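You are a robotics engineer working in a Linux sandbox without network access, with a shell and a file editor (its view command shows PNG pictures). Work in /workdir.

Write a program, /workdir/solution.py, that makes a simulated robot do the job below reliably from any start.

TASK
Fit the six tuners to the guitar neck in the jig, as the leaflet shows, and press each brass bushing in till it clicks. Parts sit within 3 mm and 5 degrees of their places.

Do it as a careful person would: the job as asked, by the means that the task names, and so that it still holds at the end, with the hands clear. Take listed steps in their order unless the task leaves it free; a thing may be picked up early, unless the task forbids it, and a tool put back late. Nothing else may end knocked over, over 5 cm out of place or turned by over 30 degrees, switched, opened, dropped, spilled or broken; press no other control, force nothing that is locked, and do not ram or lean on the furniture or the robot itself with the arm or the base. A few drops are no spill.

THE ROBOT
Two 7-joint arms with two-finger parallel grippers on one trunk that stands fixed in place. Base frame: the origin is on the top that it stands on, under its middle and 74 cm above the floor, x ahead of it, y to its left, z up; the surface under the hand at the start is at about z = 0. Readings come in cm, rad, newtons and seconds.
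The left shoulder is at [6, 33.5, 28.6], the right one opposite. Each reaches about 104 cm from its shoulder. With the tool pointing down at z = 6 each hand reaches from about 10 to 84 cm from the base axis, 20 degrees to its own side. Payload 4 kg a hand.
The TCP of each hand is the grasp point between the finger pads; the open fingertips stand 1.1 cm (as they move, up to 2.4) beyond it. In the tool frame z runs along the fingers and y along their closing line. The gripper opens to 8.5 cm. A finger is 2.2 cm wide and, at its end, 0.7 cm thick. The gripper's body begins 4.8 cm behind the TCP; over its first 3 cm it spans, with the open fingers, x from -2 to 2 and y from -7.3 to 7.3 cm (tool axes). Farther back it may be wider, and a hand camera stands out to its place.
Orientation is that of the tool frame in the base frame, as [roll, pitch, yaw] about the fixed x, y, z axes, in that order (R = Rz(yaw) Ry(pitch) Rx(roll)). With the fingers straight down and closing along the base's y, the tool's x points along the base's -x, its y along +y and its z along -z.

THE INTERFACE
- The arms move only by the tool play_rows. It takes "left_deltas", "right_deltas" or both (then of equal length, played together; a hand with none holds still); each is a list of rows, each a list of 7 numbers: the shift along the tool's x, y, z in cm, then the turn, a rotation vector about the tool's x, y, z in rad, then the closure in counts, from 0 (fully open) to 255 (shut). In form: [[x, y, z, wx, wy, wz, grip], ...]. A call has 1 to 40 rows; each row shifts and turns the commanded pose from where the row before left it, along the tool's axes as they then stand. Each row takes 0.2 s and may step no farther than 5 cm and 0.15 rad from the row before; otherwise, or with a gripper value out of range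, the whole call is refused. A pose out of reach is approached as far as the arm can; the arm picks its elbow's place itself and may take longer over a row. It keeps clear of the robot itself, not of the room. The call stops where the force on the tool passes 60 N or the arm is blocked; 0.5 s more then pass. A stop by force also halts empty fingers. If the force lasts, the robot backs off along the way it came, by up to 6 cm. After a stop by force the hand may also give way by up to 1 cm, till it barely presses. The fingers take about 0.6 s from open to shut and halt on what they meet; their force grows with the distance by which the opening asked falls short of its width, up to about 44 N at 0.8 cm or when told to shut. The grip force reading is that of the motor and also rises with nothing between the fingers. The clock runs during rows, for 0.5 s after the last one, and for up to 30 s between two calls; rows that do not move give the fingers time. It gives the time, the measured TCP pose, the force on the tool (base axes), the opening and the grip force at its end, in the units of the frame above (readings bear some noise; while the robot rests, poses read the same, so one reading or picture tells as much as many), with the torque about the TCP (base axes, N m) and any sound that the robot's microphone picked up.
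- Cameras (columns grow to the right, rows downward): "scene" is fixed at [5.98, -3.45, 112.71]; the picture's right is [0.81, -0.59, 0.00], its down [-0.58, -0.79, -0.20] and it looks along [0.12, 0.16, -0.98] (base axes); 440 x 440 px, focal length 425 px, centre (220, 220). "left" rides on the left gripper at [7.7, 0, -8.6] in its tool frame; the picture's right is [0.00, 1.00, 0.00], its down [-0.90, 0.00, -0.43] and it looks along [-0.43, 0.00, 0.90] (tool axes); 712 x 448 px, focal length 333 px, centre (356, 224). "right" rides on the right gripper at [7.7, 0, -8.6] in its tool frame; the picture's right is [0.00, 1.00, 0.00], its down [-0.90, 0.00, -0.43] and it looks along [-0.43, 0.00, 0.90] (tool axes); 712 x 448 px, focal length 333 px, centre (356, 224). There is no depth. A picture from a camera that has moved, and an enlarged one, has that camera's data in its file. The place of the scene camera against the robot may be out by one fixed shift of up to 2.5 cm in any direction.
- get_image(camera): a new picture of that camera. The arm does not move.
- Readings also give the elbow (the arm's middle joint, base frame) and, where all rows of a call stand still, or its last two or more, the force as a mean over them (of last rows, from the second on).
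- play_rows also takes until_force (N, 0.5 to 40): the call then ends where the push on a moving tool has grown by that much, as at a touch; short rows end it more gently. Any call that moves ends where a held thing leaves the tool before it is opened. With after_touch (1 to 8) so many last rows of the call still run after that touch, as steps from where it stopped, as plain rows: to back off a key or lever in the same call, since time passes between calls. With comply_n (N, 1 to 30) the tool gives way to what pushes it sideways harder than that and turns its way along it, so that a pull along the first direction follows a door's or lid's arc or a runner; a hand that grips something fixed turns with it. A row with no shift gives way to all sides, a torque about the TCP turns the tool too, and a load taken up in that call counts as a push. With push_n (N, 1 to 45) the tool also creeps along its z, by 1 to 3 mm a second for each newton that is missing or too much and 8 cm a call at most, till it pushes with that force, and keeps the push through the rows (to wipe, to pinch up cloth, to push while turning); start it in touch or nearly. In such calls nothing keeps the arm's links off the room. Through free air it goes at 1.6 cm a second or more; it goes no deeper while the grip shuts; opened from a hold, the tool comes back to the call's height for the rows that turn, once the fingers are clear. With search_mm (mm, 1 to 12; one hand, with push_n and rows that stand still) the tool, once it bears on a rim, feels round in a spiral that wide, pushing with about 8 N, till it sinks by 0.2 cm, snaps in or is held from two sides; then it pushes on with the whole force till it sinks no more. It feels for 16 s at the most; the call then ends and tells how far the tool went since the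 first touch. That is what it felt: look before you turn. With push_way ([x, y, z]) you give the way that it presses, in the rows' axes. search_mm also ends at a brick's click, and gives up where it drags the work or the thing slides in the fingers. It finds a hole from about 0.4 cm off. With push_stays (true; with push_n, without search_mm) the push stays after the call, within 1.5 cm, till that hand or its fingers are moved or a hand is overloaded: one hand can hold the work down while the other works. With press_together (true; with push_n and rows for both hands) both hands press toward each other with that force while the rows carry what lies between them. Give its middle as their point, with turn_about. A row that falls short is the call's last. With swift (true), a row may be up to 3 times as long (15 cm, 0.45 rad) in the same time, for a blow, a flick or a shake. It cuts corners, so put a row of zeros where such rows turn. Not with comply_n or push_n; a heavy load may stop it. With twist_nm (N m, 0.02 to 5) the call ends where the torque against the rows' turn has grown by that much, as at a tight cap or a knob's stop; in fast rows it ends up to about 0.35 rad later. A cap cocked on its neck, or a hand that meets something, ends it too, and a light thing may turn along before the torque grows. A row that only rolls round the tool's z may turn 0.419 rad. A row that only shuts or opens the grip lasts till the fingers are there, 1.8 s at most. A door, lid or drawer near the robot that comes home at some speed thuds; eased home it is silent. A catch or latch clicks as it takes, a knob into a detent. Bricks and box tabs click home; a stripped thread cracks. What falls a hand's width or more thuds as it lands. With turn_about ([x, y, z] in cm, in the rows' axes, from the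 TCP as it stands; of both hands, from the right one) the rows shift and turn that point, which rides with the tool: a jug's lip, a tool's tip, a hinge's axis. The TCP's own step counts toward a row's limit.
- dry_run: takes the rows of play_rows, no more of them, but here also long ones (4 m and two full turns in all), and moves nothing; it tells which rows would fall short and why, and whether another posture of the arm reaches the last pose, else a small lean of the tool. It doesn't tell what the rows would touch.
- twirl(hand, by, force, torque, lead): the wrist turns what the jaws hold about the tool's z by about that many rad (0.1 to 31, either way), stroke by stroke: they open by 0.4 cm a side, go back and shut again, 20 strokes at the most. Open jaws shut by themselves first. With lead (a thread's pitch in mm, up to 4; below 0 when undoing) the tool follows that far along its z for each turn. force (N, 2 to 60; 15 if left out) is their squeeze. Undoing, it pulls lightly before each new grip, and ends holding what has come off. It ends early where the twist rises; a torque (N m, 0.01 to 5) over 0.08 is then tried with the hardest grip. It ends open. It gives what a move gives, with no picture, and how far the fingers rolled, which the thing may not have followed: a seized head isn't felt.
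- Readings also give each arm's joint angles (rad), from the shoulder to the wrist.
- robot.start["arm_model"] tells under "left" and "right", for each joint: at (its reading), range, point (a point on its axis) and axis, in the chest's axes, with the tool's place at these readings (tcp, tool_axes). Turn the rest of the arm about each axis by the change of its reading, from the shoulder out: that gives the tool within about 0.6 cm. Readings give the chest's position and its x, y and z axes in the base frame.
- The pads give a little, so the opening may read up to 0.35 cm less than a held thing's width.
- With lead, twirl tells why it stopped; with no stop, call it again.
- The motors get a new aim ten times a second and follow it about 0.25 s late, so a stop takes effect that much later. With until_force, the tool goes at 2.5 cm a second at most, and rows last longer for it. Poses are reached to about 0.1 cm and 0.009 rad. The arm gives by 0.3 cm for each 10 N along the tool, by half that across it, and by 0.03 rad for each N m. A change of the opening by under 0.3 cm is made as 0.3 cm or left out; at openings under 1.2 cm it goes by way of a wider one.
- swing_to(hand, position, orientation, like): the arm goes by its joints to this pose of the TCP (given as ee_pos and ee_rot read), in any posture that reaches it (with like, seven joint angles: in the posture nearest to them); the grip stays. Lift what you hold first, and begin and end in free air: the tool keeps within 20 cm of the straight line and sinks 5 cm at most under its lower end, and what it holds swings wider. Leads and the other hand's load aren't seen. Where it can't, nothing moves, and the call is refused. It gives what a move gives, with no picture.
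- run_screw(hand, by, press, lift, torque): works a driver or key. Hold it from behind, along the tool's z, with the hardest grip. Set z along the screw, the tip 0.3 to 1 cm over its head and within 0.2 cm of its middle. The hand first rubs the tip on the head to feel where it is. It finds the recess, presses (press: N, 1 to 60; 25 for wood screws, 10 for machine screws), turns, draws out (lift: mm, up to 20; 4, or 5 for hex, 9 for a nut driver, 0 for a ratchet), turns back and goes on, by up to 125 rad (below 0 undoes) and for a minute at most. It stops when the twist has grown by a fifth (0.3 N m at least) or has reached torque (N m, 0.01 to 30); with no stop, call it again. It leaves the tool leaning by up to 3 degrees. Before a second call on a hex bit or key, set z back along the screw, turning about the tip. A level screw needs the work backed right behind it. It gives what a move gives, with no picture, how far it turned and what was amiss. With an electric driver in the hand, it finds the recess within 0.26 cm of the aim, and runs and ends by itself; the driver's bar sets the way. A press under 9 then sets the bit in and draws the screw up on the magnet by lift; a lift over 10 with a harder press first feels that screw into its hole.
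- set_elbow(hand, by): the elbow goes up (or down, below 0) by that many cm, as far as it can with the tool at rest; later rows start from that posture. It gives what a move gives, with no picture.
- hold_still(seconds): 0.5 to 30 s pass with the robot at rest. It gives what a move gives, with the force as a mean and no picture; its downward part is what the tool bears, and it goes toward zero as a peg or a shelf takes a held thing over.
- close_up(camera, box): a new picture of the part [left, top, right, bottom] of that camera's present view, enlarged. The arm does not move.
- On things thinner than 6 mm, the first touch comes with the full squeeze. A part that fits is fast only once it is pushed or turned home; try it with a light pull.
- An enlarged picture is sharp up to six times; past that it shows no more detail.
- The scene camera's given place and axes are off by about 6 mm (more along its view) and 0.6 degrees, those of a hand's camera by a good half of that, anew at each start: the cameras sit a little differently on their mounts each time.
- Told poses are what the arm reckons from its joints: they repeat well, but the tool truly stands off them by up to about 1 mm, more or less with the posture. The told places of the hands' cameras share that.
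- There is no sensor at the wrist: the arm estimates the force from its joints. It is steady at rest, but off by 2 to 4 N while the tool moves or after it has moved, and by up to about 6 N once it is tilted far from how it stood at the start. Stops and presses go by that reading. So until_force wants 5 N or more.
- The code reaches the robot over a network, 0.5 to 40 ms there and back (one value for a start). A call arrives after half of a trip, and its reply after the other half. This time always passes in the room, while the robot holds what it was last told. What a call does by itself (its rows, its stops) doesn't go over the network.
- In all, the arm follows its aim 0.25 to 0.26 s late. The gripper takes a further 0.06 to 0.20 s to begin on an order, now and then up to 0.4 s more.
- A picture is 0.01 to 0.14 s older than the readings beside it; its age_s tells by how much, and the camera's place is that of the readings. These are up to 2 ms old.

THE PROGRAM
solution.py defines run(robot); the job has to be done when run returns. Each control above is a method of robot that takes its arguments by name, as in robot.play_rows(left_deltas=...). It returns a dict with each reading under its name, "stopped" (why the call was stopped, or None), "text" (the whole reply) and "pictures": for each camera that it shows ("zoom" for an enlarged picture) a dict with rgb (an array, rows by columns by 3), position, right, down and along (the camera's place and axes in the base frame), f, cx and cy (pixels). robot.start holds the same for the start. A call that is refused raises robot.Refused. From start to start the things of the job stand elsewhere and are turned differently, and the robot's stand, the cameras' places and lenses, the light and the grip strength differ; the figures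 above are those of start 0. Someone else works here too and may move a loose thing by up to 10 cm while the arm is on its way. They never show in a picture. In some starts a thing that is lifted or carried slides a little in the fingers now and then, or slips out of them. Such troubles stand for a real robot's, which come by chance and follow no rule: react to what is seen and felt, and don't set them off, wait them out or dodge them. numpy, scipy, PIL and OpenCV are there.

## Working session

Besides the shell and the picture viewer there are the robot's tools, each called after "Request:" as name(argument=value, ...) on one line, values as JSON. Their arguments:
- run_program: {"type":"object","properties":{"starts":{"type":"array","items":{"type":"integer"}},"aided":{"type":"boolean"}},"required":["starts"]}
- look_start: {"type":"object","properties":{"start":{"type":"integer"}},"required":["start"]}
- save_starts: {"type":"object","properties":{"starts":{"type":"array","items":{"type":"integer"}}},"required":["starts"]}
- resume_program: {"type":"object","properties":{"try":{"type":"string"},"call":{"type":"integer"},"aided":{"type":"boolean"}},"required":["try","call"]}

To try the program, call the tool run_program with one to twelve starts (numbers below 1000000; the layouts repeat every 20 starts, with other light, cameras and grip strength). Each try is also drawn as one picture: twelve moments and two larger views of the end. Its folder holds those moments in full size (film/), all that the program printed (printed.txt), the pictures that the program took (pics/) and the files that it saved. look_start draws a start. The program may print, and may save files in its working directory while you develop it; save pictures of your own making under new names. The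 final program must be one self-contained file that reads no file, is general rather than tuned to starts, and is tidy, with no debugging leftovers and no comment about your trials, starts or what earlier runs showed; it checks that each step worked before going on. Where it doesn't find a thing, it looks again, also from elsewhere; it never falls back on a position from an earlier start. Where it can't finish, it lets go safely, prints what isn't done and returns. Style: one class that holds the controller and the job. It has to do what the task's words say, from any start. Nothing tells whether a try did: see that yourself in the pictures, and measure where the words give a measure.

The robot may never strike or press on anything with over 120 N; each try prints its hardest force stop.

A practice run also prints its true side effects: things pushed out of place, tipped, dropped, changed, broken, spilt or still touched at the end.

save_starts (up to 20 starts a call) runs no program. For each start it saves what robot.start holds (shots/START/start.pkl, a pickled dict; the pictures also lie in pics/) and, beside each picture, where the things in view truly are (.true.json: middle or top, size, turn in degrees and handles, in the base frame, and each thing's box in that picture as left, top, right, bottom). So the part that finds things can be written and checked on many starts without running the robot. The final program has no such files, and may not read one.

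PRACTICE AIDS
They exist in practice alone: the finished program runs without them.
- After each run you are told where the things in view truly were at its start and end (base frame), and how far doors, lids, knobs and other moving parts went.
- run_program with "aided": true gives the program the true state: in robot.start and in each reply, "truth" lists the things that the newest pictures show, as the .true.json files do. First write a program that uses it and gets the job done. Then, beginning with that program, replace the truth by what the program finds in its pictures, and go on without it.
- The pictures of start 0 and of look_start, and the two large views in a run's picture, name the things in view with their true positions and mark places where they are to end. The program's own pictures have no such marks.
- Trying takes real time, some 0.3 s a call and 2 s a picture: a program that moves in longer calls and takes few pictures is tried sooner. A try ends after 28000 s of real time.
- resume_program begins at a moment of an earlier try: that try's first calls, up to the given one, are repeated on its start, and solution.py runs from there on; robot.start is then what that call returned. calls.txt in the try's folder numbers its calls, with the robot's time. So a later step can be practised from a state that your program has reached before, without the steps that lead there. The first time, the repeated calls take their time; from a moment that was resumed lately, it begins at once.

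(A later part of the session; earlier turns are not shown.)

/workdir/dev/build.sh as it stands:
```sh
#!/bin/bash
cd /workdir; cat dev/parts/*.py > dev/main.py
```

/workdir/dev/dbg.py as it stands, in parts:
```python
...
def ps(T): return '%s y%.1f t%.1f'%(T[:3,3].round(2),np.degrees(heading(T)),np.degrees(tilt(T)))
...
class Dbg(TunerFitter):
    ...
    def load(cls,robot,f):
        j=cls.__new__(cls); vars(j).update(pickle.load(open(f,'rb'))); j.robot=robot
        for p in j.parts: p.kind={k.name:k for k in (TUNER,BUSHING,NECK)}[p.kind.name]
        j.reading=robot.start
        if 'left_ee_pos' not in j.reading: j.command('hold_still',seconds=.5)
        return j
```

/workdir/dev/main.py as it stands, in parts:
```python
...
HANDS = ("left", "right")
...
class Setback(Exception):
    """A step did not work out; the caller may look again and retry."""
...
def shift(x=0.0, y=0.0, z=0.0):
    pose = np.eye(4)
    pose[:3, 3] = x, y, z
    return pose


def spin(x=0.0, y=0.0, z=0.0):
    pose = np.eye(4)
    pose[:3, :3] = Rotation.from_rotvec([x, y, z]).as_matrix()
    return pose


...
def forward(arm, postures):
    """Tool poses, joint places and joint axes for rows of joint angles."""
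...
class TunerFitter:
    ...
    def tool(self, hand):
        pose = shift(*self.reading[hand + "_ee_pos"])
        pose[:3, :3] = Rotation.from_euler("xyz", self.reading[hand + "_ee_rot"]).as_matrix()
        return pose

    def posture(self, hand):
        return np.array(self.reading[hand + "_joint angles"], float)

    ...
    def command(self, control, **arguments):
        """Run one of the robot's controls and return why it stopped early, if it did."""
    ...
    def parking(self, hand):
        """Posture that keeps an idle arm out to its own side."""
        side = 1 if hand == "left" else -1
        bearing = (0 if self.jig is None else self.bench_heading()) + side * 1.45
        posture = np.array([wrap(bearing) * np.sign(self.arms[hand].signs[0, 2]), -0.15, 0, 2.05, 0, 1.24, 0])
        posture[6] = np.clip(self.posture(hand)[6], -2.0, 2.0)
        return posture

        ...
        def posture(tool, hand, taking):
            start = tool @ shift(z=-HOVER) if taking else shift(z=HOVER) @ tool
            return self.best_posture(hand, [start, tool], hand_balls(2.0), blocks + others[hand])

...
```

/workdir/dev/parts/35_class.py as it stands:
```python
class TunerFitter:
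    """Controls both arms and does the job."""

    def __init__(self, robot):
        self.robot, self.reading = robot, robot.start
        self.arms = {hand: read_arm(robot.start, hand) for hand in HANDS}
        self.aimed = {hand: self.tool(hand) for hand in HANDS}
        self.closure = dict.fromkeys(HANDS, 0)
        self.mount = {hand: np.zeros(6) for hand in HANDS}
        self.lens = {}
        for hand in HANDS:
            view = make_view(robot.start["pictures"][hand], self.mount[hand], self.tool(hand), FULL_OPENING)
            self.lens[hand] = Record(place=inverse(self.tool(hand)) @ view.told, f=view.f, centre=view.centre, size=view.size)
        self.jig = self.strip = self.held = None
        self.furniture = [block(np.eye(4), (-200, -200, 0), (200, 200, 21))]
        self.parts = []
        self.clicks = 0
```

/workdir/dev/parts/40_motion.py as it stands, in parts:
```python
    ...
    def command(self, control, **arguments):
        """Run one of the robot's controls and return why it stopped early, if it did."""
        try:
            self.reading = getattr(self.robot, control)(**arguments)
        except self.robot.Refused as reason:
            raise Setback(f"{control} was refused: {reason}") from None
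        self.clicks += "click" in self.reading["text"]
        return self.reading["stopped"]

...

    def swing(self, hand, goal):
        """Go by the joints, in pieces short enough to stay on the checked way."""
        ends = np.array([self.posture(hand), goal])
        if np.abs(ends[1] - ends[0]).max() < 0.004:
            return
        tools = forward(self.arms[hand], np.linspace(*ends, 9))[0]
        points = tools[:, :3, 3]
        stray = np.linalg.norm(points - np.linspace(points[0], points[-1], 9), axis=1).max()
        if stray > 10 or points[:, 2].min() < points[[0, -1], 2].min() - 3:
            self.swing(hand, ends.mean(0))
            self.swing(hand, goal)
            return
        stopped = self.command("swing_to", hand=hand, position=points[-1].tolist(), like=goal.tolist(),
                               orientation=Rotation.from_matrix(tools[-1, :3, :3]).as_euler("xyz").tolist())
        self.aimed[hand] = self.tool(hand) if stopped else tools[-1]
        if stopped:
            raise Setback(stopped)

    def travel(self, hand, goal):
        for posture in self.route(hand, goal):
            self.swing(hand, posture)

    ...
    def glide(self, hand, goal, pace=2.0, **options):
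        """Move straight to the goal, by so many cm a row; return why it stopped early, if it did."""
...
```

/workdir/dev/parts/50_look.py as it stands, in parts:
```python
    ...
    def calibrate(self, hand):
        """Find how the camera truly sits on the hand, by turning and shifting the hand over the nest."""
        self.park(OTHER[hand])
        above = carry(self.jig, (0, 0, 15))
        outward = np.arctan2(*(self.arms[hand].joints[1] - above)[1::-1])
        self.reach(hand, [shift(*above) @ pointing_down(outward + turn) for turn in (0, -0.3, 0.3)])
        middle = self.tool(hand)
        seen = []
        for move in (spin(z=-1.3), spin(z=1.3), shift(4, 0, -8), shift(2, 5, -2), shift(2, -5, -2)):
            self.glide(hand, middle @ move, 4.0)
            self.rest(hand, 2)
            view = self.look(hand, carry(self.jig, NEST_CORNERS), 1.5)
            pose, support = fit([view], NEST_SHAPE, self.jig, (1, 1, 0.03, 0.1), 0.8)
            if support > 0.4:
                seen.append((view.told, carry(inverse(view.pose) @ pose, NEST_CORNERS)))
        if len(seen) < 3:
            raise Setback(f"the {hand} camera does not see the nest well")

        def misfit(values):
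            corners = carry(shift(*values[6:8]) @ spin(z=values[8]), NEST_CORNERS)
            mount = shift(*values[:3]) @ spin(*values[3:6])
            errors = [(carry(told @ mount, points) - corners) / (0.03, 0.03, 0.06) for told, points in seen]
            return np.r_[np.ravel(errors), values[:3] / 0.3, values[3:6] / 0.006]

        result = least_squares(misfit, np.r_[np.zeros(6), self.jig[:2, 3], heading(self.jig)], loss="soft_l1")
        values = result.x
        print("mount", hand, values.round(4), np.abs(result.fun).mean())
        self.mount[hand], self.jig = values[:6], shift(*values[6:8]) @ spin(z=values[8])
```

Request:
run_program(starts=[0,1,2,3,4,5,6,7,8,9], aided=true)

```text
start 0: the program ran to its end; ended at 99 s after 66 calls; force stops 0; side effects: none; picture: runs/019_start0/film.png
truly, at the start (base frame, cm): fretted guitar neck middle [44.2, -10.2, 1.4], turned -92.0 degrees; tuner middle [47.7, 37.3, 1.9], turned -159.0 degrees; tuner middle [26.2, 37.3, 1.9], turned 131.0 degrees; tuner middle [38.1, 39.3, 1.9], turned 45.0 degrees; tuner middle [58.3, 26.9, 1.9], turned -90.0 degrees; tuner middle [38.9, 31.6, 1.9], turned 60.0 degrees; tuner middle [42.8, 51.0, 1.9], turned 9.0 degrees; brass bushing middle [53.4, 22.9, 0.6], turned 84.0 degrees; brass bushing middle [26.1, -20.3, 0.6], turned 69.0 degrees; brass bushing middle [26.0, -12.1, 0.7], turned 88.0 degrees; fret wire carton middle [65.2, 60.0, 4.2], turned -88.0 degrees; nut blanks carton middle [65.2, 42.0, 4.2], turned -93.0 degrees; leaflet middle [66.2, -0.3, 13.3], turned -91.0 degrees
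truly, at the end (base frame, cm): fretted guitar neck middle [44.2, -10.2, 1.4], turned -92.0 degrees; tuner middle [47.7, 37.3, 1.9], turned -159.0 degrees; tuner middle [26.2, 37.3, 1.9], turned 131.0 degrees; tuner middle [38.1, 39.3, 1.9], turned 45.0 degrees; tuner middle [58.3, 26.9, 1.9], turned -90.0 degrees; tuner middle [38.9, 31.6, 1.9], turned 60.0 degrees; tuner middle [42.8, 51.0, 1.9], turned 9.0 degrees; brass bushing middle [53.4, 22.9, 0.6], turned 84.0 degrees; brass bushing middle [22.3, -19.9, 0.6], turned 104.0 degrees; brass bushing middle [18.8, -13.4, 0.6], turned -64.0 degrees; brass bushing middle [26.1, -20.3, 0.6], turned 69.0 degrees; brass bushing middle [26.0, -12.1, 0.7], turned 88.0 degrees
mount left [ 0.008  0.    -0.132  0.001 -0.005 -0.002 32.123 21.049  1.577] 0.4361866256388156
mount right [-0.004 -0.247 -0.037  0.003  0.003 -0.001 32.142 20.994  1.572] 0.35867580325069665
12 parts [32.14 20.99  0.  ] y90.1 t0.0

start 1: the program crashed; ended at 57 s after 44 calls; force stops 0; side effects: none; picture: runs/019_start1/film.png
truly, at the start (base frame, cm): fretted guitar neck middle [55.4, -12.7, 1.4], turned -45.0 degrees; tuner middle [10.9, 18.9, 1.9], turned -26.0 degrees; tuner middle [18.0, -17.1, 1.9], turned 71.0 degrees; tuner middle [23.3, 6.5, 1.9], turned 145.0 degrees; tuner middle [16.8, 10.7, 1.9], turned 9.0 degrees; tuner middle [26.4, 15.4, 1.9], turned -164.0 degrees; tuner middle [25.1, 24.2, 1.9], turned -162.0 degrees; brass bushing middle [42.8, 9.2, 0.6], turned -118.0 degrees; brass bushing middle [47.4, -14.3, 0.6], turned 108.0 degrees; brass bushing middle [24.4, -18.0, 0.6], turned 64.0 degrees; brass bushing middle [32.5, -30.4, 0.6], turned -78.0 degrees; brass bushing middle [36.6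, -39.0, 0.6], turned 171.0 degrees; brass bushing middle [50.0, -39.0, 0.6], turned 38.0 degrees; leaflet middle [65.5, 6.0, 13.3], turned -45.0 degrees; nut blanks carton middle [37.6, 33.4, 4.2], turned -48.0 degrees
truly, at the end (base frame, cm): fretted guitar neck middle [55.4, -12.7, 1.4], turned -45.0 degrees; tuner middle [10.9, 18.9, 1.9], turned -26.0 degrees; tuner middle [18.0, -17.1, 1.9], turned 71.0 degrees; tuner middle [23.3, 6.5, 1.9], turned 145.0 degrees; tuner middle [16.8, 10.7, 1.9], turned 9.0 degrees; tuner middle [26.4, 15.4, 1.9], turned -164.0 degrees; tuner middle [25.1, 24.2, 1.9], turned -162.0 degrees; brass bushing middle [42.8, 9.2, 0.6], turned -118.0 degrees; brass bushing middle [47.4, -14.3, 0.6], turned 108.0 degrees; brass bushing middle [24.4, -18.0, 0.6], turned 64.0 degrees; brass bushing middle [32.5, -30.4, 0.6], turned -78.0 degrees; brass bushing middle [36.6, -39.0, 0.6], turned 171.0 degrees; brass bushing middle [50.0, -39.0, 0.6], turned 38.0 degrees; fret wire carton middle [24.9, 46.1, 4.2], turned -43.0 degrees; nut blanks carton middle [37.6, 33.4, 4.2], turned -48.0 degrees
mount left [ 0.167  0.111  0.33  -0.     0.001 -0.002 29.154 -4.859  2.355] 0.28049964128968546
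Traceback (most recent call last):
  File "solution.py", line 13, in run
    j.calibrate(hand); B=j.bench()
    ~~~~~~~~~~~^^^^^^
  File "/workdir/dev/main.py", line 888, in calibrate
    self.park(OTHER[hand])
    ~~~~~~~~~^^^^^^^^^^^^^
  File "/workdir/dev/main.py", line 832, in park
    self.travel(hand, self.parking(hand))
    ~~~~~~~~~~~^^^^^^^^^^^^^^^^^^^^^^^^^^
  File "/workdir/dev/main.py", line 780, in travel
    self.swing(hand, posture)
    ~~~~~~~~~~^^^^^^^^^^^^^^^
  File "/workdir/dev/main.py", line 770, in swing
    self.swing(hand, goal)
    ~~~~~~~~~~^^^^^^^^^^^^
  File "/workdir/dev/main.py", line 772, in swing
    stopped = self.command("swing_to", hand=hand, position=points[-1].tolist(), like=goal.tolist(),
  File "/workdir/dev/main.py", line 651, in command
    raise Setback(f"{control} was refused: {reason}") from None
main.Setback: swing_to was refused: it found no way there; nothing moved

start 2: the program crashed; ended at 56 s after 44 calls; force stops 0; side effects: none; picture: runs/019_start2/film.png
truly, at the start (base frame, cm): fretted guitar neck middle [64.0, -20.3, 1.4], turned -42.0 degrees; tuner middle [30.2, 16.6, 1.9], turned -4.0 degrees; tuner middle [16.4, 13.4, 1.9], turned -151.0 degrees; tuner middle [22.0, -8.3, 1.9], turned -19.0 degrees; tuner middle [16.6, 1.8, 1.9], turned 32.0 degrees; tuner middle [17.5, -13.0, 1.9], turned -49.0 degrees; tuner middle [26.1, 22.9, 1.9], turned 9.0 degrees; brass bushing middle [35.0, -34.7, 0.6], turned -133.0 degrees; brass bushing middle [25.7, -33.6, 0.6], turned -33.0 degrees; brass bushing middle [58.5, -23.2, 0.6], turned -24.0 degrees; brass bushing middle [23.4, -19.4, 0.6], turned -148.0 degrees; brass bushing middle [27.1, -25.1, 0.6], turned 72.0 degrees; brass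 bushing middle [33.4, -29.0, 0.6], turned -180.0 degrees; leaflet middle [65.3, 5.2, 13.3], turned -49.0 degrees
truly, at the end (base frame, cm): fretted guitar neck middle [64.0, -20.3, 1.4], turned -42.0 degrees; tuner middle [30.2, 16.6, 1.9], turned -4.0 degrees; tuner middle [16.4, 13.4, 1.9], turned -151.0 degrees; tuner middle [22.0, -8.3, 1.9], turned -19.0 degrees; tuner middle [16.6, 1.8, 1.9], turned 32.0 degrees; tuner middle [17.5, -13.0, 1.9], turned -49.0 degrees; tuner middle [26.1, 22.9, 1.9], turned 9.0 degrees; brass bushing middle [35.0, -34.7, 0.6], turned -133.0 degrees; brass bushing middle [25.7, -33.6, 0.6], turned -33.0 degrees; brass bushing middle [58.5, -23.2, 0.6], turned -24.0 degrees; brass bushing middle [23.4, -19.4, 0.6], turned -148.0 degrees; brass bushing middle [27.1, -25.1, 0.6], turned 72.0 degrees; brass bushing middle [33.4, -29.0, 0.6], turned -180.0 degrees; fret wire carton middle [24.9, 46.1, 4.2], turned -43.0 degrees; nut blanks carton middle [37.6, 33.4, 4.2], turned -48.0 degrees
mount left [ 0.284  0.073  0.047  0.005  0.004 -0.001 29.126 -4.835  2.355] 0.271035143883467
Traceback (most recent call last):
  File "solution.py", line 13, in run
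    j.calibrate(hand); B=j.bench()
    ~~~~~~~~~~~^^^^^^
  File "/workdir/dev/main.py", line 888, in calibrate
    self.park(OTHER[hand])
    ~~~~~~~~~^^^^^^^^^^^^^
  File "/workdir/dev/main.py", line 832, in park
    self.travel(hand, self.parking(hand))
    ~~~~~~~~~~~^^^^^^^^^^^^^^^^^^^^^^^^^^
  File "/workdir/dev/main.py", line 780, in travel
    self.swing(hand, posture)
    ~~~~~~~~~~^^^^^^^^^^^^^^^
  File "/workdir/dev/main.py", line 770, in swing
    self.swing(hand, goal)
    ~~~~~~~~~~^^^^^^^^^^^^
  File "/workdir/dev/main.py", line 772, in swing
    stopped = self.command("swing_to", hand=hand, position=points[-1].tolist(), like=goal.tolist(),
  File "/workdir/dev/main.py", line 651, in command
    raise Setback(f"{control} was refused: {reason}") from None
main.Setback: swing_to was refused: it found no way there; nothing moved

start 3: the program ran to its end; ended at 92 s after 66 calls; force stops 0; side effects: none; picture: runs/019_start3/film.png
truly, at the start (base frame, cm): fretted guitar neck middle [52.7, -10.2, 1.4], turned -45.0 degrees; tuner middle [21.2, 18.6, 1.9], turned 8.0 degrees; tuner middle [20.5, -24.1, 1.9], turned -105.0 degrees; tuner middle [15.9, 23.5, 1.9], turned 147.0 degrees; tuner middle [-1.7, 15.0, 1.9], turned 69.0 degrees; tuner middle [18.2, 10.4, 1.9], turned 97.0 degrees; tuner middle [6.2, -10.3, 1.9], turned 47.0 degrees; brass bushing middle [60.8, -8.3, 0.6], turned -169.0 degrees; brass bushing middle [44.8, -41.4, 0.6], turned 85.0 degrees; leaflet middle [62.0, 9.2, 13.3], turned -43.0 degrees
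truly, at the end (base frame, cm): fretted guitar neck middle [52.7, -10.2, 1.4], turned -45.0 degrees; tuner middle [21.2, 18.6, 1.9], turned 8.0 degrees; tuner middle [20.5, -24.1, 1.9], turned -105.0 degrees; tuner middle [15.9, 23.5, 1.9], turned 147.0 degrees; tuner middle [-1.7, 15.0, 1.9], turned 69.0 degrees; tuner middle [18.2, 10.4, 1.9], turned 97.0 degrees; tuner middle [6.2, -10.3, 1.9], turned 47.0 degrees; brass bushing middle [23.5, -10.2, 0.6], turned 50.0 degrees; brass bushing middle [60.8, -8.3, 0.6], turned -169.0 degrees; brass bushing middle [11.3, -0.6, 0.6], turned -109.0 degrees; brass bushing middle [44.8, -41.4, 0.6], turned 85.0 degrees; fret wire carton middle [21.4, 49.6, 4.2], turned -43.0 degrees
mount left [ 0.264  0.143 -0.795  0.002 -0.001 -0.003 25.536 -1.196  2.357] 0.358371448637658
mount right [-0.128  0.191 -0.218 -0.     0.003  0.004 25.594 -1.342  2.353] 0.40506475979167084
11 parts [25.59 -1.34  0.  ] y134.8 t0.0

start 4: the program ran to its end; ended at 87 s after 66 calls; force stops 0; side effects: none; picture: runs/019_start4/film.png
truly, at the start (base frame, cm): fretted guitar neck middle [45.2, -3.1, 1.4], turned -90.0 degrees; tuner middle [35.5, 55.4, 1.9], turned 123.0 degrees; tuner middle [40.7, 45.9, 1.9], turned -75.0 degrees; tuner middle [13.7, 2.8, 1.9], turned 6.0 degrees; tuner middle [52.4, 17.2, 1.9], turned 160.0 degrees; tuner middle [44.9, 37.7, 1.9], turned 19.0 degrees; tuner middle [58.3, 27.5, 1.9], turned -67.0 degrees; brass bushing middle [26.6, 12.8, 0.6], turned 91.0 degrees; brass bushing middle [30.1, 35.4, 0.6], turned -30.0 degrees; strap pins carton middle [65.2, -43.0, 21.0], turned -98.0 degrees; leaflet middle [65.6, 3.0, 13.3], turned -90.0 degrees; dots carton middle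 [65.2, -36.0, 4.2], turned -90.0 degrees; nut blanks carton middle [65.2, 42.0, 4.2], turned -93.0 degrees
truly, at the end (base frame, cm): fretted guitar neck middle [45.2, -3.1, 1.4], turned -90.0 degrees; tuner middle [35.5, 55.4, 1.9], turned 123.0 degrees; tuner middle [40.7, 45.9, 1.9], turned -75.0 degrees; tuner middle [13.7, 2.8, 1.9], turned 6.0 degrees; tuner middle [52.4, 17.2, 1.9], turned 160.0 degrees; tuner middle [44.9, 37.7, 1.9], turned 19.0 degrees; tuner middle [58.3, 27.5, 1.9], turned -67.0 degrees; brass bushing middle [23.9, 23.0, 0.6], turned -54.0 degrees; brass bushing middle [26.6, 12.8, 0.6], turned 91.0 degrees; brass bushing middle [25.0, -6.8, 0.6], turned -150.0 degrees; brass bushing middle [30.1, 35.4, 0.6], turned -30.0 degrees; brass bushing middle [21.2, 8.2, 1.4], turned -87.0 degrees
mount left [ 0.061 -0.068  0.258  0.005  0.001 -0.002 32.233 21.097  1.576] 0.28984988292065506
mount right [ 0.17  -0.108 -0.362 -0.001  0.004  0.007 32.171 21.027  1.57 ] 0.3752665707299071
12 parts [32.17 21.03  0.  ] y90.0 t0.0

start 5: the program crashed; ended at 55 s after 44 calls; force stops 0; side effects: none; picture: runs/019_start5/film.png
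truly, at the start (base frame, cm): fretted guitar neck middle [56.5, -16.2, 1.4], turned -44.0 degrees; tuner middle [27.2, 21.7, 1.9], turned -33.0 degrees; tuner middle [13.7, 8.7, 1.9], turned 158.0 degrees; tuner middle [45.8, 21.1, 1.9], turned -109.0 degrees; tuner middle [11.3, -16.1, 1.9], turned 8.0 degrees; tuner middle [28.7, 12.8, 1.9], turned 173.0 degrees; tuner middle [21.8, 15.6, 1.9], turned -10.0 degrees; brass bushing middle [14.3, -22.4, 0.6], turned 38.0 degrees; brass bushing middle [29.7, -33.0, 0.6], turned 44.0 degrees; brass bushing middle [25.9, -14.9, 0.6], turned 19.0 degrees; brass bushing middle [19.6, -28.4, 0.6], turned 115.0 degrees; brass bushing middle [44.3, -35.3, 1.4], turned -140.0 degrees; brass bushing middle [23.2, -18.2, 0.6], turned 135.0 degrees; leaflet middle [65.9, 0.3, 13.3], turned -48.0 degrees; nut blanks carton middle [37.6, 33.4, 4.2], turned -48.0 degrees
truly, at the end (base frame, cm): fretted guitar neck middle [56.5, -16.2, 1.4], turned -44.0 degrees; tuner middle [27.2, 21.7, 1.9], turned -33.0 degrees; tuner middle [13.7, 8.7, 1.9], turned 158.0 degrees; tuner middle [45.8, 21.1, 1.9], turned -109.0 degrees; tuner middle [11.3, -16.1, 1.9], turned 8.0 degrees; tuner middle [28.7, 12.8, 1.9], turned 173.0 degrees; tuner middle [21.8, 15.6, 1.9], turned -10.0 degrees; brass bushing middle [14.3, -22.4, 0.6], turned 38.0 degrees; brass bushing middle [29.7, -33.0, 0.6], turned 44.0 degrees; brass bushing middle [25.9, -14.9, 0.6], turned 19.0 degrees; brass bushing middle [19.6, -28.4, 0.6], turned 115.0 degrees; brass bushing middle [44.3, -35.3, 1.4], turned -140.0 degrees; brass bushing middle [23.2, -18.2, 0.6], turned 135.0 degrees; fret wire carton middle [24.9, 46.1, 4.2], turned -43.0 degrees; nut blanks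 carton middle [37.6, 33.4, 4.2], turned -48.0 degrees
mount left [-0.181  0.328 -0.191 -0.009 -0.005 -0.005 29.123 -4.831  2.354] 0.26470803962374784
Traceback (most recent call last):
  File "solution.py", line 13, in run
    j.calibrate(hand); B=j.bench()
    ~~~~~~~~~~~^^^^^^
  File "/workdir/dev/main.py", line 888, in calibrate
    self.park(OTHER[hand])
    ~~~~~~~~~^^^^^^^^^^^^^
  File "/workdir/dev/main.py", line 832, in park
    self.travel(hand, self.parking(hand))
    ~~~~~~~~~~~^^^^^^^^^^^^^^^^^^^^^^^^^^
  File "/workdir/dev/main.py", line 780, in travel
    self.swing(hand, posture)
    ~~~~~~~~~~^^^^^^^^^^^^^^^
  File "/workdir/dev/main.py", line 770, in swing
    self.swing(hand, goal)
    ~~~~~~~~~~^^^^^^^^^^^^
  File "/workdir/dev/main.py", line 772, in swing
    stopped = self.command("swing_to", hand=hand, position=points[-1].tolist(), like=goal.tolist(),
  File "/workdir/dev/main.py", line 651, in command
    raise Setback(f"{control} was refused: {reason}") from None
main.Setback: swing_to was refused: it found no way there; nothing moved

start 6: the program crashed; ended at 52 s after 43 calls; force stops 0; side effects: none; picture: runs/019_start6/film.png
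truly, at the start (base frame, cm): fretted guitar neck middle [58.3, -12.3, 1.4], turned -47.0 degrees; tuner middle [14.9, 21.1, 1.9], turned -141.0 degrees; tuner middle [3.5, -9.1, 1.9], turned 154.0 degrees; tuner middle [13.6, -15.7, 1.9], turned -82.0 degrees; tuner middle [23.0, 11.5, 1.9], turned -105.0 degrees; tuner middle [27.8, 20.0, 1.9], turned -48.0 degrees; tuner middle [11.0, -8.1, 1.9], turned -121.0 degrees; brass bushing middle [48.6, -13.4, 0.6], turned -125.0 degrees; brass bushing middle [27.5, -23.7, 0.6], turned -19.0 degrees; brass bushing middle [43.5, -35.4, 1.4], turned 23.0 degrees; brass bushing middle [31.6, -29.9, 0.6], turned -124.0 degrees; leaflet middle [62.2, 8.7, 13.3], turned -48.0 degrees
truly, at the end (base frame, cm): fretted guitar neck middle [58.3, -12.3, 1.4], turned -47.0 degrees; tuner middle [14.9, 21.1, 1.9], turned -141.0 degrees; tuner middle [3.5, -9.1, 1.9], turned 154.0 degrees; tuner middle [13.6, -15.7, 1.9], turned -82.0 degrees; tuner middle [23.0, 11.5, 1.9], turned -105.0 degrees; tuner middle [27.8, 20.0, 1.9], turned -48.0 degrees; tuner middle [11.0, -8.1, 1.9], turned -121.0 degrees; brass bushing middle [48.6, -13.4, 0.6], turned -125.0 degrees; brass bushing middle [16.2, -19.9, 0.6], turned 55.0 degrees; brass bushing middle [27.5, -23.7, 0.6], turned -19.0 degrees; brass bushing middle [43.5, -35.4, 1.4], turned 23.0 degrees; brass bushing middle [31.6, -29.9, 0.6], turned -124.0 degrees; brass bushing middle [20.9, -25.0, 0.6], turned -114.0 degrees; fret wire carton middle [24.9, 46.1, 4.2], turned -43.0 degrees; nut blanks carton middle [37.6, 33.4, 4.2], turned -48.0 degrees
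mount left [-0.136 -0.15   0.038 -0.004  0.001  0.005 29.123 -4.791  2.358] 0.5194934200238577
Traceback (most recent call last):
  File "solution.py", line 13, in run
    j.calibrate(hand); B=j.bench()
    ~~~~~~~~~~~^^^^^^
  File "/workdir/dev/main.py", line 888, in calibrate
    self.park(OTHER[hand])
    ~~~~~~~~~^^^^^^^^^^^^^
  File "/workdir/dev/main.py", line 832, in park
    self.travel(hand, self.parking(hand))
    ~~~~~~~~~~~^^^^^^^^^^^^^^^^^^^^^^^^^^
  File "/workdir/dev/main.py", line 780, in travel
    self.swing(hand, posture)
    ~~~~~~~~~~^^^^^^^^^^^^^^^
  File "/workdir/dev/main.py", line 770, in swing
    self.swing(hand, goal)
    ~~~~~~~~~~^^^^^^^^^^^^
  File "/workdir/dev/main.py", line 772, in swing
    stopped = self.command("swing_to", hand=hand, position=points[-1].tolist(), like=goal.tolist(),
  File "/workdir/dev/main.py", line 651, in command
    raise Setback(f"{control} was refused: {reason}") from None
main.Setback: swing_to was refused: it found no way there; nothing moved

start 7: the program ran to its end; ended at 94 s after 68 calls; force stops 0; side effects: none; picture: runs/019_start7/film.png
truly, at the start (base frame, cm): fretted guitar neck middle [50.9, -4.1, 1.4], turned -46.0 degrees; tuner middle [22.5, -30.2, 1.9], turned -118.0 degrees; tuner middle [18.6, 19.6, 1.9], turned -104.0 degrees; tuner middle [17.5, 13.1, 1.9], turned 34.0 degrees; tuner middle [6.0, 6.9, 1.9], turned -48.0 degrees; tuner middle [14.6, 7.8, 1.9], turned 32.0 degrees; tuner middle [13.6, -4.8, 1.9], turned -127.0 degrees; brass bushing middle [15.9, -25.5, 0.6], turned -129.0 degrees; brass bushing middle [36.0, -38.2, 0.6], turned -111.0 degrees; brass bushing middle [36.7, -43.2, 0.6], turned -86.0 degrees; brass bushing middle [26.2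, -26.9, 0.6], turned -176.0 degrees; brass bushing middle [45.9, -10.3, 0.6], turned 26.0 degrees; leaflet middle [66.9, 3.3, 13.3], turned -45.0 degrees; nut blanks carton middle [37.6, 33.4, 4.2], turned -48.0 degrees
truly, at the end (base frame, cm): fretted guitar neck middle [50.9, -4.1, 1.4], turned -46.0 degrees; tuner middle [22.5, -30.2, 1.9], turned -118.0 degrees; tuner middle [18.6, 19.6, 1.9], turned -104.0 degrees; tuner middle [17.5, 13.1, 1.9], turned 34.0 degrees; tuner middle [6.0, 6.9, 1.9], turned -48.0 degrees; tuner middle [14.6, 7.8, 1.9], turned 32.0 degrees; tuner middle [13.6, -4.8, 1.9], turned -127.0 degrees; brass bushing middle [15.9, -25.5, 0.6], turned -129.0 degrees; brass bushing middle [16.9, -1.3, 0.6], turned -83.0 degrees; brass bushing middle [36.0, -38.2, 0.6], turned -111.0 degrees; brass bushing middle [36.7, -43.2, 0.6], turned -86.0 degrees; brass bushing middle [26.2, -26.9, 0.6], turned -176.0 degrees; brass bushing middle [45.9, -10.3, 0.6], turned 26.0 degrees; copper wire spool middle [-12.6, 79.3, 22.0], turned -45.0 degrees; fret wire carton middle [24.9, 46.1, 4.2], turned -43.0 degrees
mount left [ 0.004 -0.447 -0.278  0.    -0.004 -0.006 29.138 -4.695  2.358] 0.37129260663486957
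mount right [ 0.025  0.352 -0.417 -0.001  0.002  0.006 29.125 -4.771  2.356] 0.4366537738539593
12 parts [29.12 -4.77  0.  ] y135.0 t0.0

start 8: the program crashed; ended at 59 s after 44 calls; force stops 0; side effects: none; picture: runs/019_start8/film.png
truly, at the start (base frame, cm): fretted guitar neck middle [54.0, -10.1, 1.4], turned -45.0 degrees; tuner middle [7.2, -12.0, 1.9], turned 142.0 degrees; tuner middle [16.7, 6.2, 1.9], turned -70.0 degrees; tuner middle [42.6, 15.8, 1.9], turned 92.0 degrees; tuner middle [24.7, 23.0, 1.9], turned -91.0 degrees; tuner middle [23.7, 12.4, 1.9], turned -115.0 degrees; tuner middle [32.8, 0.3, 1.9], turned -147.0 degrees; brass bushing middle [30.2, -31.5, 0.6], turned 101.0 degrees; brass bushing middle [27.3, -28.7, 0.6], turned 177.0 degrees; brass bushing middle [13.7, -5.3, 0.6], turned -178.0 degrees; brass bushing middle [23.2, -24.3, 0.6], turned 9.0 degrees; brass bushing middle [33.2, -45.4, 0.6], turned -101.0 degrees; brass bushing middle [24.3, -34.8, 0.6], turned -19.0 degrees; leaflet middle [68.3, 1.7, 13.3], turned -46.0 degrees; nut blanks carton middle [37.6, 33.4, 4.2], turned -48.0 degrees
truly, at the end (base frame, cm): fretted guitar neck middle [54.0, -10.1, 1.4], turned -45.0 degrees; tuner middle [7.2, -12.0, 1.9], turned 142.0 degrees; tuner middle [16.7, 6.2, 1.9], turned -70.0 degrees; tuner middle [42.6, 15.8, 1.9], turned 92.0 degrees; tuner middle [24.7, 23.0, 1.9], turned -91.0 degrees; tuner middle [23.7, 12.4, 1.9], turned -115.0 degrees; tuner middle [32.8, 0.3, 1.9], turned -147.0 degrees; brass bushing middle [30.2, -31.5, 0.6], turned 101.0 degrees; brass bushing middle [27.3, -28.7, 0.6], turned 177.0 degrees; brass bushing middle [13.7, -5.3, 0.6], turned -178.0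 degrees; brass bushing middle [23.2, -24.3, 0.6], turned 9.0 degrees; brass bushing middle [33.2, -45.4, 0.6], turned -101.0 degrees; brass bushing middle [24.3, -34.8, 0.6], turned -19.0 degrees; fret wire carton middle [24.9, 46.1, 4.2], turned -43.0 degrees; nut blanks carton middle [37.6, 33.4, 4.2], turned -48.0 degrees
mount left [ 0.301  0.081  0.027 -0.008  0.003  0.    29.211 -4.838  2.358] 0.2537225552303833
Traceback (most recent call last):
  File "solution.py", line 13, in run
    j.calibrate(hand); B=j.bench()
    ~~~~~~~~~~~^^^^^^
  File "/workdir/dev/main.py", line 888, in calibrate
    self.park(OTHER[hand])
    ~~~~~~~~~^^^^^^^^^^^^^
  File "/workdir/dev/main.py", line 832, in park
    self.travel(hand, self.parking(hand))
    ~~~~~~~~~~~^^^^^^^^^^^^^^^^^^^^^^^^^^
  File "/workdir/dev/main.py", line 780, in travel
    self.swing(hand, posture)
    ~~~~~~~~~~^^^^^^^^^^^^^^^
  File "/workdir/dev/main.py", line 770, in swing
    self.swing(hand, goal)
    ~~~~~~~~~~^^^^^^^^^^^^
  File "/workdir/dev/main.py", line 772, in swing
    stopped = self.command("swing_to", hand=hand, position=points[-1].tolist(), like=goal.tolist(),
  File "/workdir/dev/main.py", line 651, in command
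    raise Setback(f"{control} was refused: {reason}") from None
main.Setback: swing_to was refused: it found no way there; nothing moved

start 9: the program ran to its end; ended at 83 s after 66 calls; force stops 0; side effects: none; picture: runs/019_start9/film.png
truly, at the start (base frame, cm): fretted guitar neck middle [52.3, -0.2, 1.4], turned -88.0 degrees; tuner middle [40.1, 47.1, 1.9], turned 24.0 degrees; tuner middle [10.1, 19.9, 1.9], turned 140.0 degrees; tuner middle [16.3, 17.0, 1.9], turned -152.0 degrees; tuner middle [24.2, 30.4, 1.9], turned -158.0 degrees; tuner middle [50.6, 51.5, 1.9], turned 125.0 degrees; tuner middle [53.6, 35.9, 1.9], turned 95.0 degrees; brass bushing middle [43.7, 31.2, 0.6], turned -64.0 degrees; brass bushing middle [43.3, 8.2, 0.6], turned -27.0 degrees; leaflet middle [70.3, 9.3, 13.3], turned -92.0 degrees; strap pins carton middle [70.2, -38.0, 21.0], turned -98.0 degrees; dots carton middle [70.2, -31.0, 4.2], turned -90.0 degrees
truly, at the end (base frame, cm): fretted guitar neck middle [52.3, -0.2, 1.4], turned -88.0 degrees; tuner middle [40.1, 47.1, 1.9], turned 24.0 degrees; tuner middle [10.1, 19.9, 1.9], turned 140.0 degrees; tuner middle [16.3, 17.0, 1.9], turned -152.0 degrees; tuner middle [24.2, 30.4, 1.9], turned -158.0 degrees; tuner middle [50.6, 51.5, 1.9], turned 125.0 degrees; tuner middle [53.6, 35.9, 1.9], turned 95.0 degrees; brass bushing middle [43.7, 31.2, 0.6], turned -64.0 degrees; brass bushing middle [25.4, 23.5, 0.6], turned 104.0 degrees; brass bushing middle [43.3, 8.2, 0.6], turned -27.0 degrees; brass bushing middle [24.1, -16.3, 0.6], turned -134.0 degrees
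mount left [ 0.36  -0.027 -0.62   0.001 -0.     0.005 37.208 26.004  1.571] 0.25424633229038796
mount right [-0.058  0.225 -0.541 -0.004 -0.002 -0.004 37.371 25.992  1.57 ] 0.49959420031575164
12 parts [37.37 25.99  0.  ] y90.0 t0.0
```

```bash
cd /workdir; tail -5 runs/019_start1/calls.txt; cp solution.py dev/w_survey.py; cat > solution.py <<'E'
import sys
sys.path.insert(0,'/workdir/dev')
from dbg import *
def run(robot):
    s=pickle.load(open('/workdir/shots/1/start.pkl','rb'))
    class R: start=s
    j=Dbg(R); j.robot=robot
    j.command('hold_still',seconds=.5); j.aimed={h:j.tool(h) for h in HANDS}
    j.jig=shift(29.15,-4.86)@spin(z=2.355)
    q=j.posture('left'); g=j.parking('left'); print(q,g,j.posture('right'))
    for s in np.linspace(0,1,5):
        T=forward(j.arms['left'],(q+s*(g-q))[None])[0][0]; print(ps(T))
    for s in (1,.5,.25,.5,.75,1):
        goal=q+s*(g-q); T=forward(j.arms['left'],goal[None])[0][0]
        try:
            j.command('swing_to',hand='left',position=T[:3,3].tolist(),like=goal.tolist(),orientation=Rotation.from_matrix(T[:3,:3]).as_euler('xyz').tolist()); print(s,'ok',j.posture('left')-goal)
        except Setback as e: print(s,e)
E
```

```text
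39 51.5 s close_up
40 51.5 s close_up
41 51.5 s close_up
42 54.0 s swing_to
43 57.4 s swing_to
```

Request:
resume_program(try="019_start1", call=43)

```text
start 1: the program ran to its end; ended at 79 s after 7 calls; force stops 0; side effects: none; picture: runs/020_start1/film.png
truly, at the start (base frame, cm): fretted guitar neck middle [55.4, -12.7, 1.4], turned -45.0 degrees; tuner middle [10.9, 18.9, 1.9], turned -26.0 degrees; tuner middle [18.0, -17.1, 1.9], turned 71.0 degrees; tuner middle [23.3, 6.5, 1.9], turned 145.0 degrees; tuner middle [16.8, 10.7, 1.9], turned 9.0 degrees; tuner middle [26.4, 15.4, 1.9], turned -164.0 degrees; tuner middle [25.1, 24.2, 1.9], turned -162.0 degrees; brass bushing middle [42.8, 9.2, 0.6], turned -118.0 degrees; brass bushing middle [47.4, -14.3, 0.6], turned 108.0 degrees; brass bushing middle [24.4, -18.0, 0.6], turned 64.0 degrees; brass bushing middle [32.5, -30.4, 0.6], turned -78.0 degrees; brass bushing middle [36.6, -39.0, 0.6], turned 171.0 degrees; brass bushing middle [50.0, -39.0, 0.6], turned 38.0 degrees; leaflet middle [65.5, 6.0, 13.3], turned -45.0 degrees; nut blanks carton middle [37.6, 33.4, 4.2], turned -48.0 degrees
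truly, at the end (base frame, cm): fretted guitar neck middle [55.4, -12.7, 1.4], turned -45.0 degrees; tuner middle [10.9, 18.9, 1.9], turned -26.0 degrees; tuner middle [18.0, -17.1, 1.9], turned 71.0 degrees; tuner middle [23.3, 6.5, 1.9], turned 145.0 degrees; tuner middle [16.8, 10.7, 1.9], turned 9.0 degrees; tuner middle [26.4, 15.4, 1.9], turned -164.0 degrees; tuner middle [25.1, 24.2, 1.9], turned -162.0 degrees; brass bushing middle [42.8, 9.2, 0.6], turned -118.0 degrees; brass bushing middle [47.4, -14.3, 0.6], turned 108.0 degrees; brass bushing middle [24.4, -18.0, 0.6], turned 64.0 degrees; brass bushing middle [32.5, -30.4, 0.6], turned -78.0 degrees; brass bushing middle [36.6, -39.0, 0.6], turned 171.0 degrees; brass bushing middle [50.0, -39.0, 0.6], turned 38.0 degrees; fret wire carton middle [24.9, 46.1, 4.2], turned -43.0 degrees
[ 0.422 -0.225 -0.007  2.014  0.588  1.74  -2.061] [-2.234 -0.15   0.     2.05   0.     1.24  -2.   ] [-0.714 -0.147 -0.038  2.049 -0.005  1.241  2.012]
[22.71 43.81 39.14] y91.2 t139.8
[16.27 48.92 35.32] y127.1 t149.9
[ 9.52 51.66 32.31] y164.5 t160.1
[ 1.75 53.08 30.22] y-156.9 t170.2
[-8.36 51.59 29.06] y-117.4 t179.9
1 ok [ 0.117 -0.002  0.098  0.003  0.016  0.001 -0.026]
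0.5 ok [ 0.    -0.003 -0.004  0.001 -0.001 -0.001 -0.009]
0.25 ok [-0.018  0.    -0.016  0.     0.001 -0.001 -0.   ]
0.5 ok [ 0.028 -0.003  0.026  0.003  0.003 -0.001  0.001]
0.75 ok [ 0.038  0.005  0.032 -0.002  0.005  0.005 -0.006]
1 ok [ 0.061 -0.002  0.054  0.004  0.007 -0.001 -0.009]
```

```bash
cd /workdir; python - <<'E'
p='dev/parts/40_motion.py'; s=open(p).read()
a=s.index('    def swing'); b=s.index('    def travel')
s=s[:a]+'''    def swing(self, hand, goal, splits=3):
        """Go by the joints, in pieces short enough to stay on the checked way."""
        ends = np.array([self.posture(hand), goal])
        if np.abs(ends[1] - ends[0]).max() < 0.004:
            return
        tools = forward(self.arms[hand], np.linspace(*ends, 9))[0]
        points = tools[:, :3, 3]
        stray = np.linalg.norm(points - np.linspace(points[0], points[-1], 9), axis=1).max()
        try:
            if stray > 12 or points[:, 2].min() < points[[0, -1], 2].min() - 3:
                raise self.robot.Refused("too far from a straight line")
            self.command("swing_to", hand=hand, position=points[-1].tolist(), like=goal.tolist(),
                         orientation=Rotation.from_matrix(tools[-1, :3, :3]).as_euler("xyz").tolist())
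        except self.robot.Refused as reason:
            if "too far" not in str(reason): print("REFUSED", hand, ends, reason)
            if splits:
                self.swing(hand, ends.mean(0), splits - 1)
                self.swing(hand, goal, splits - 1)
                return
            self.glide(hand, tools[-1])
        stopped = self.reading["stopped"]
        self.aimed[hand] = self.tool(hand) if stopped else tools[-1]
        if stopped:
            raise Setback(stopped)

'''+s[b:]
s=s.replace('''        try:
            self.reading = getattr(self.robot, control)(**arguments)
        except self.robot.Refused as reason:
            raise Setback(f"{control} was refused: {reason}") from None
''','''        self.reading = getattr(self.robot, control)(**arguments)
''')
open(p,'w').write(s)
p='dev/parts/35_class.py'; s=open(p).read()
s=s.replace('''        try:
            self.reading = getattr(self.robot, control)(**arguments)
        except self.robot.Refused as reason:
            raise Setback(f"{control} was refused: {reason}") from None
''','''        self.reading = getattr(self.robot, control)(**arguments)
''')
open(p,'w').write(s)
p='dev/parts/50_look.py'; s=open(p).read()
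s=s.replace('''        print("mount", hand, values.round(4), np.abs(result.fun).mean())\n''','')
open(p,'w').write(s)
E
dev/build.sh; cp dev/w_survey.py solution.py
```

```text
(no output)
```

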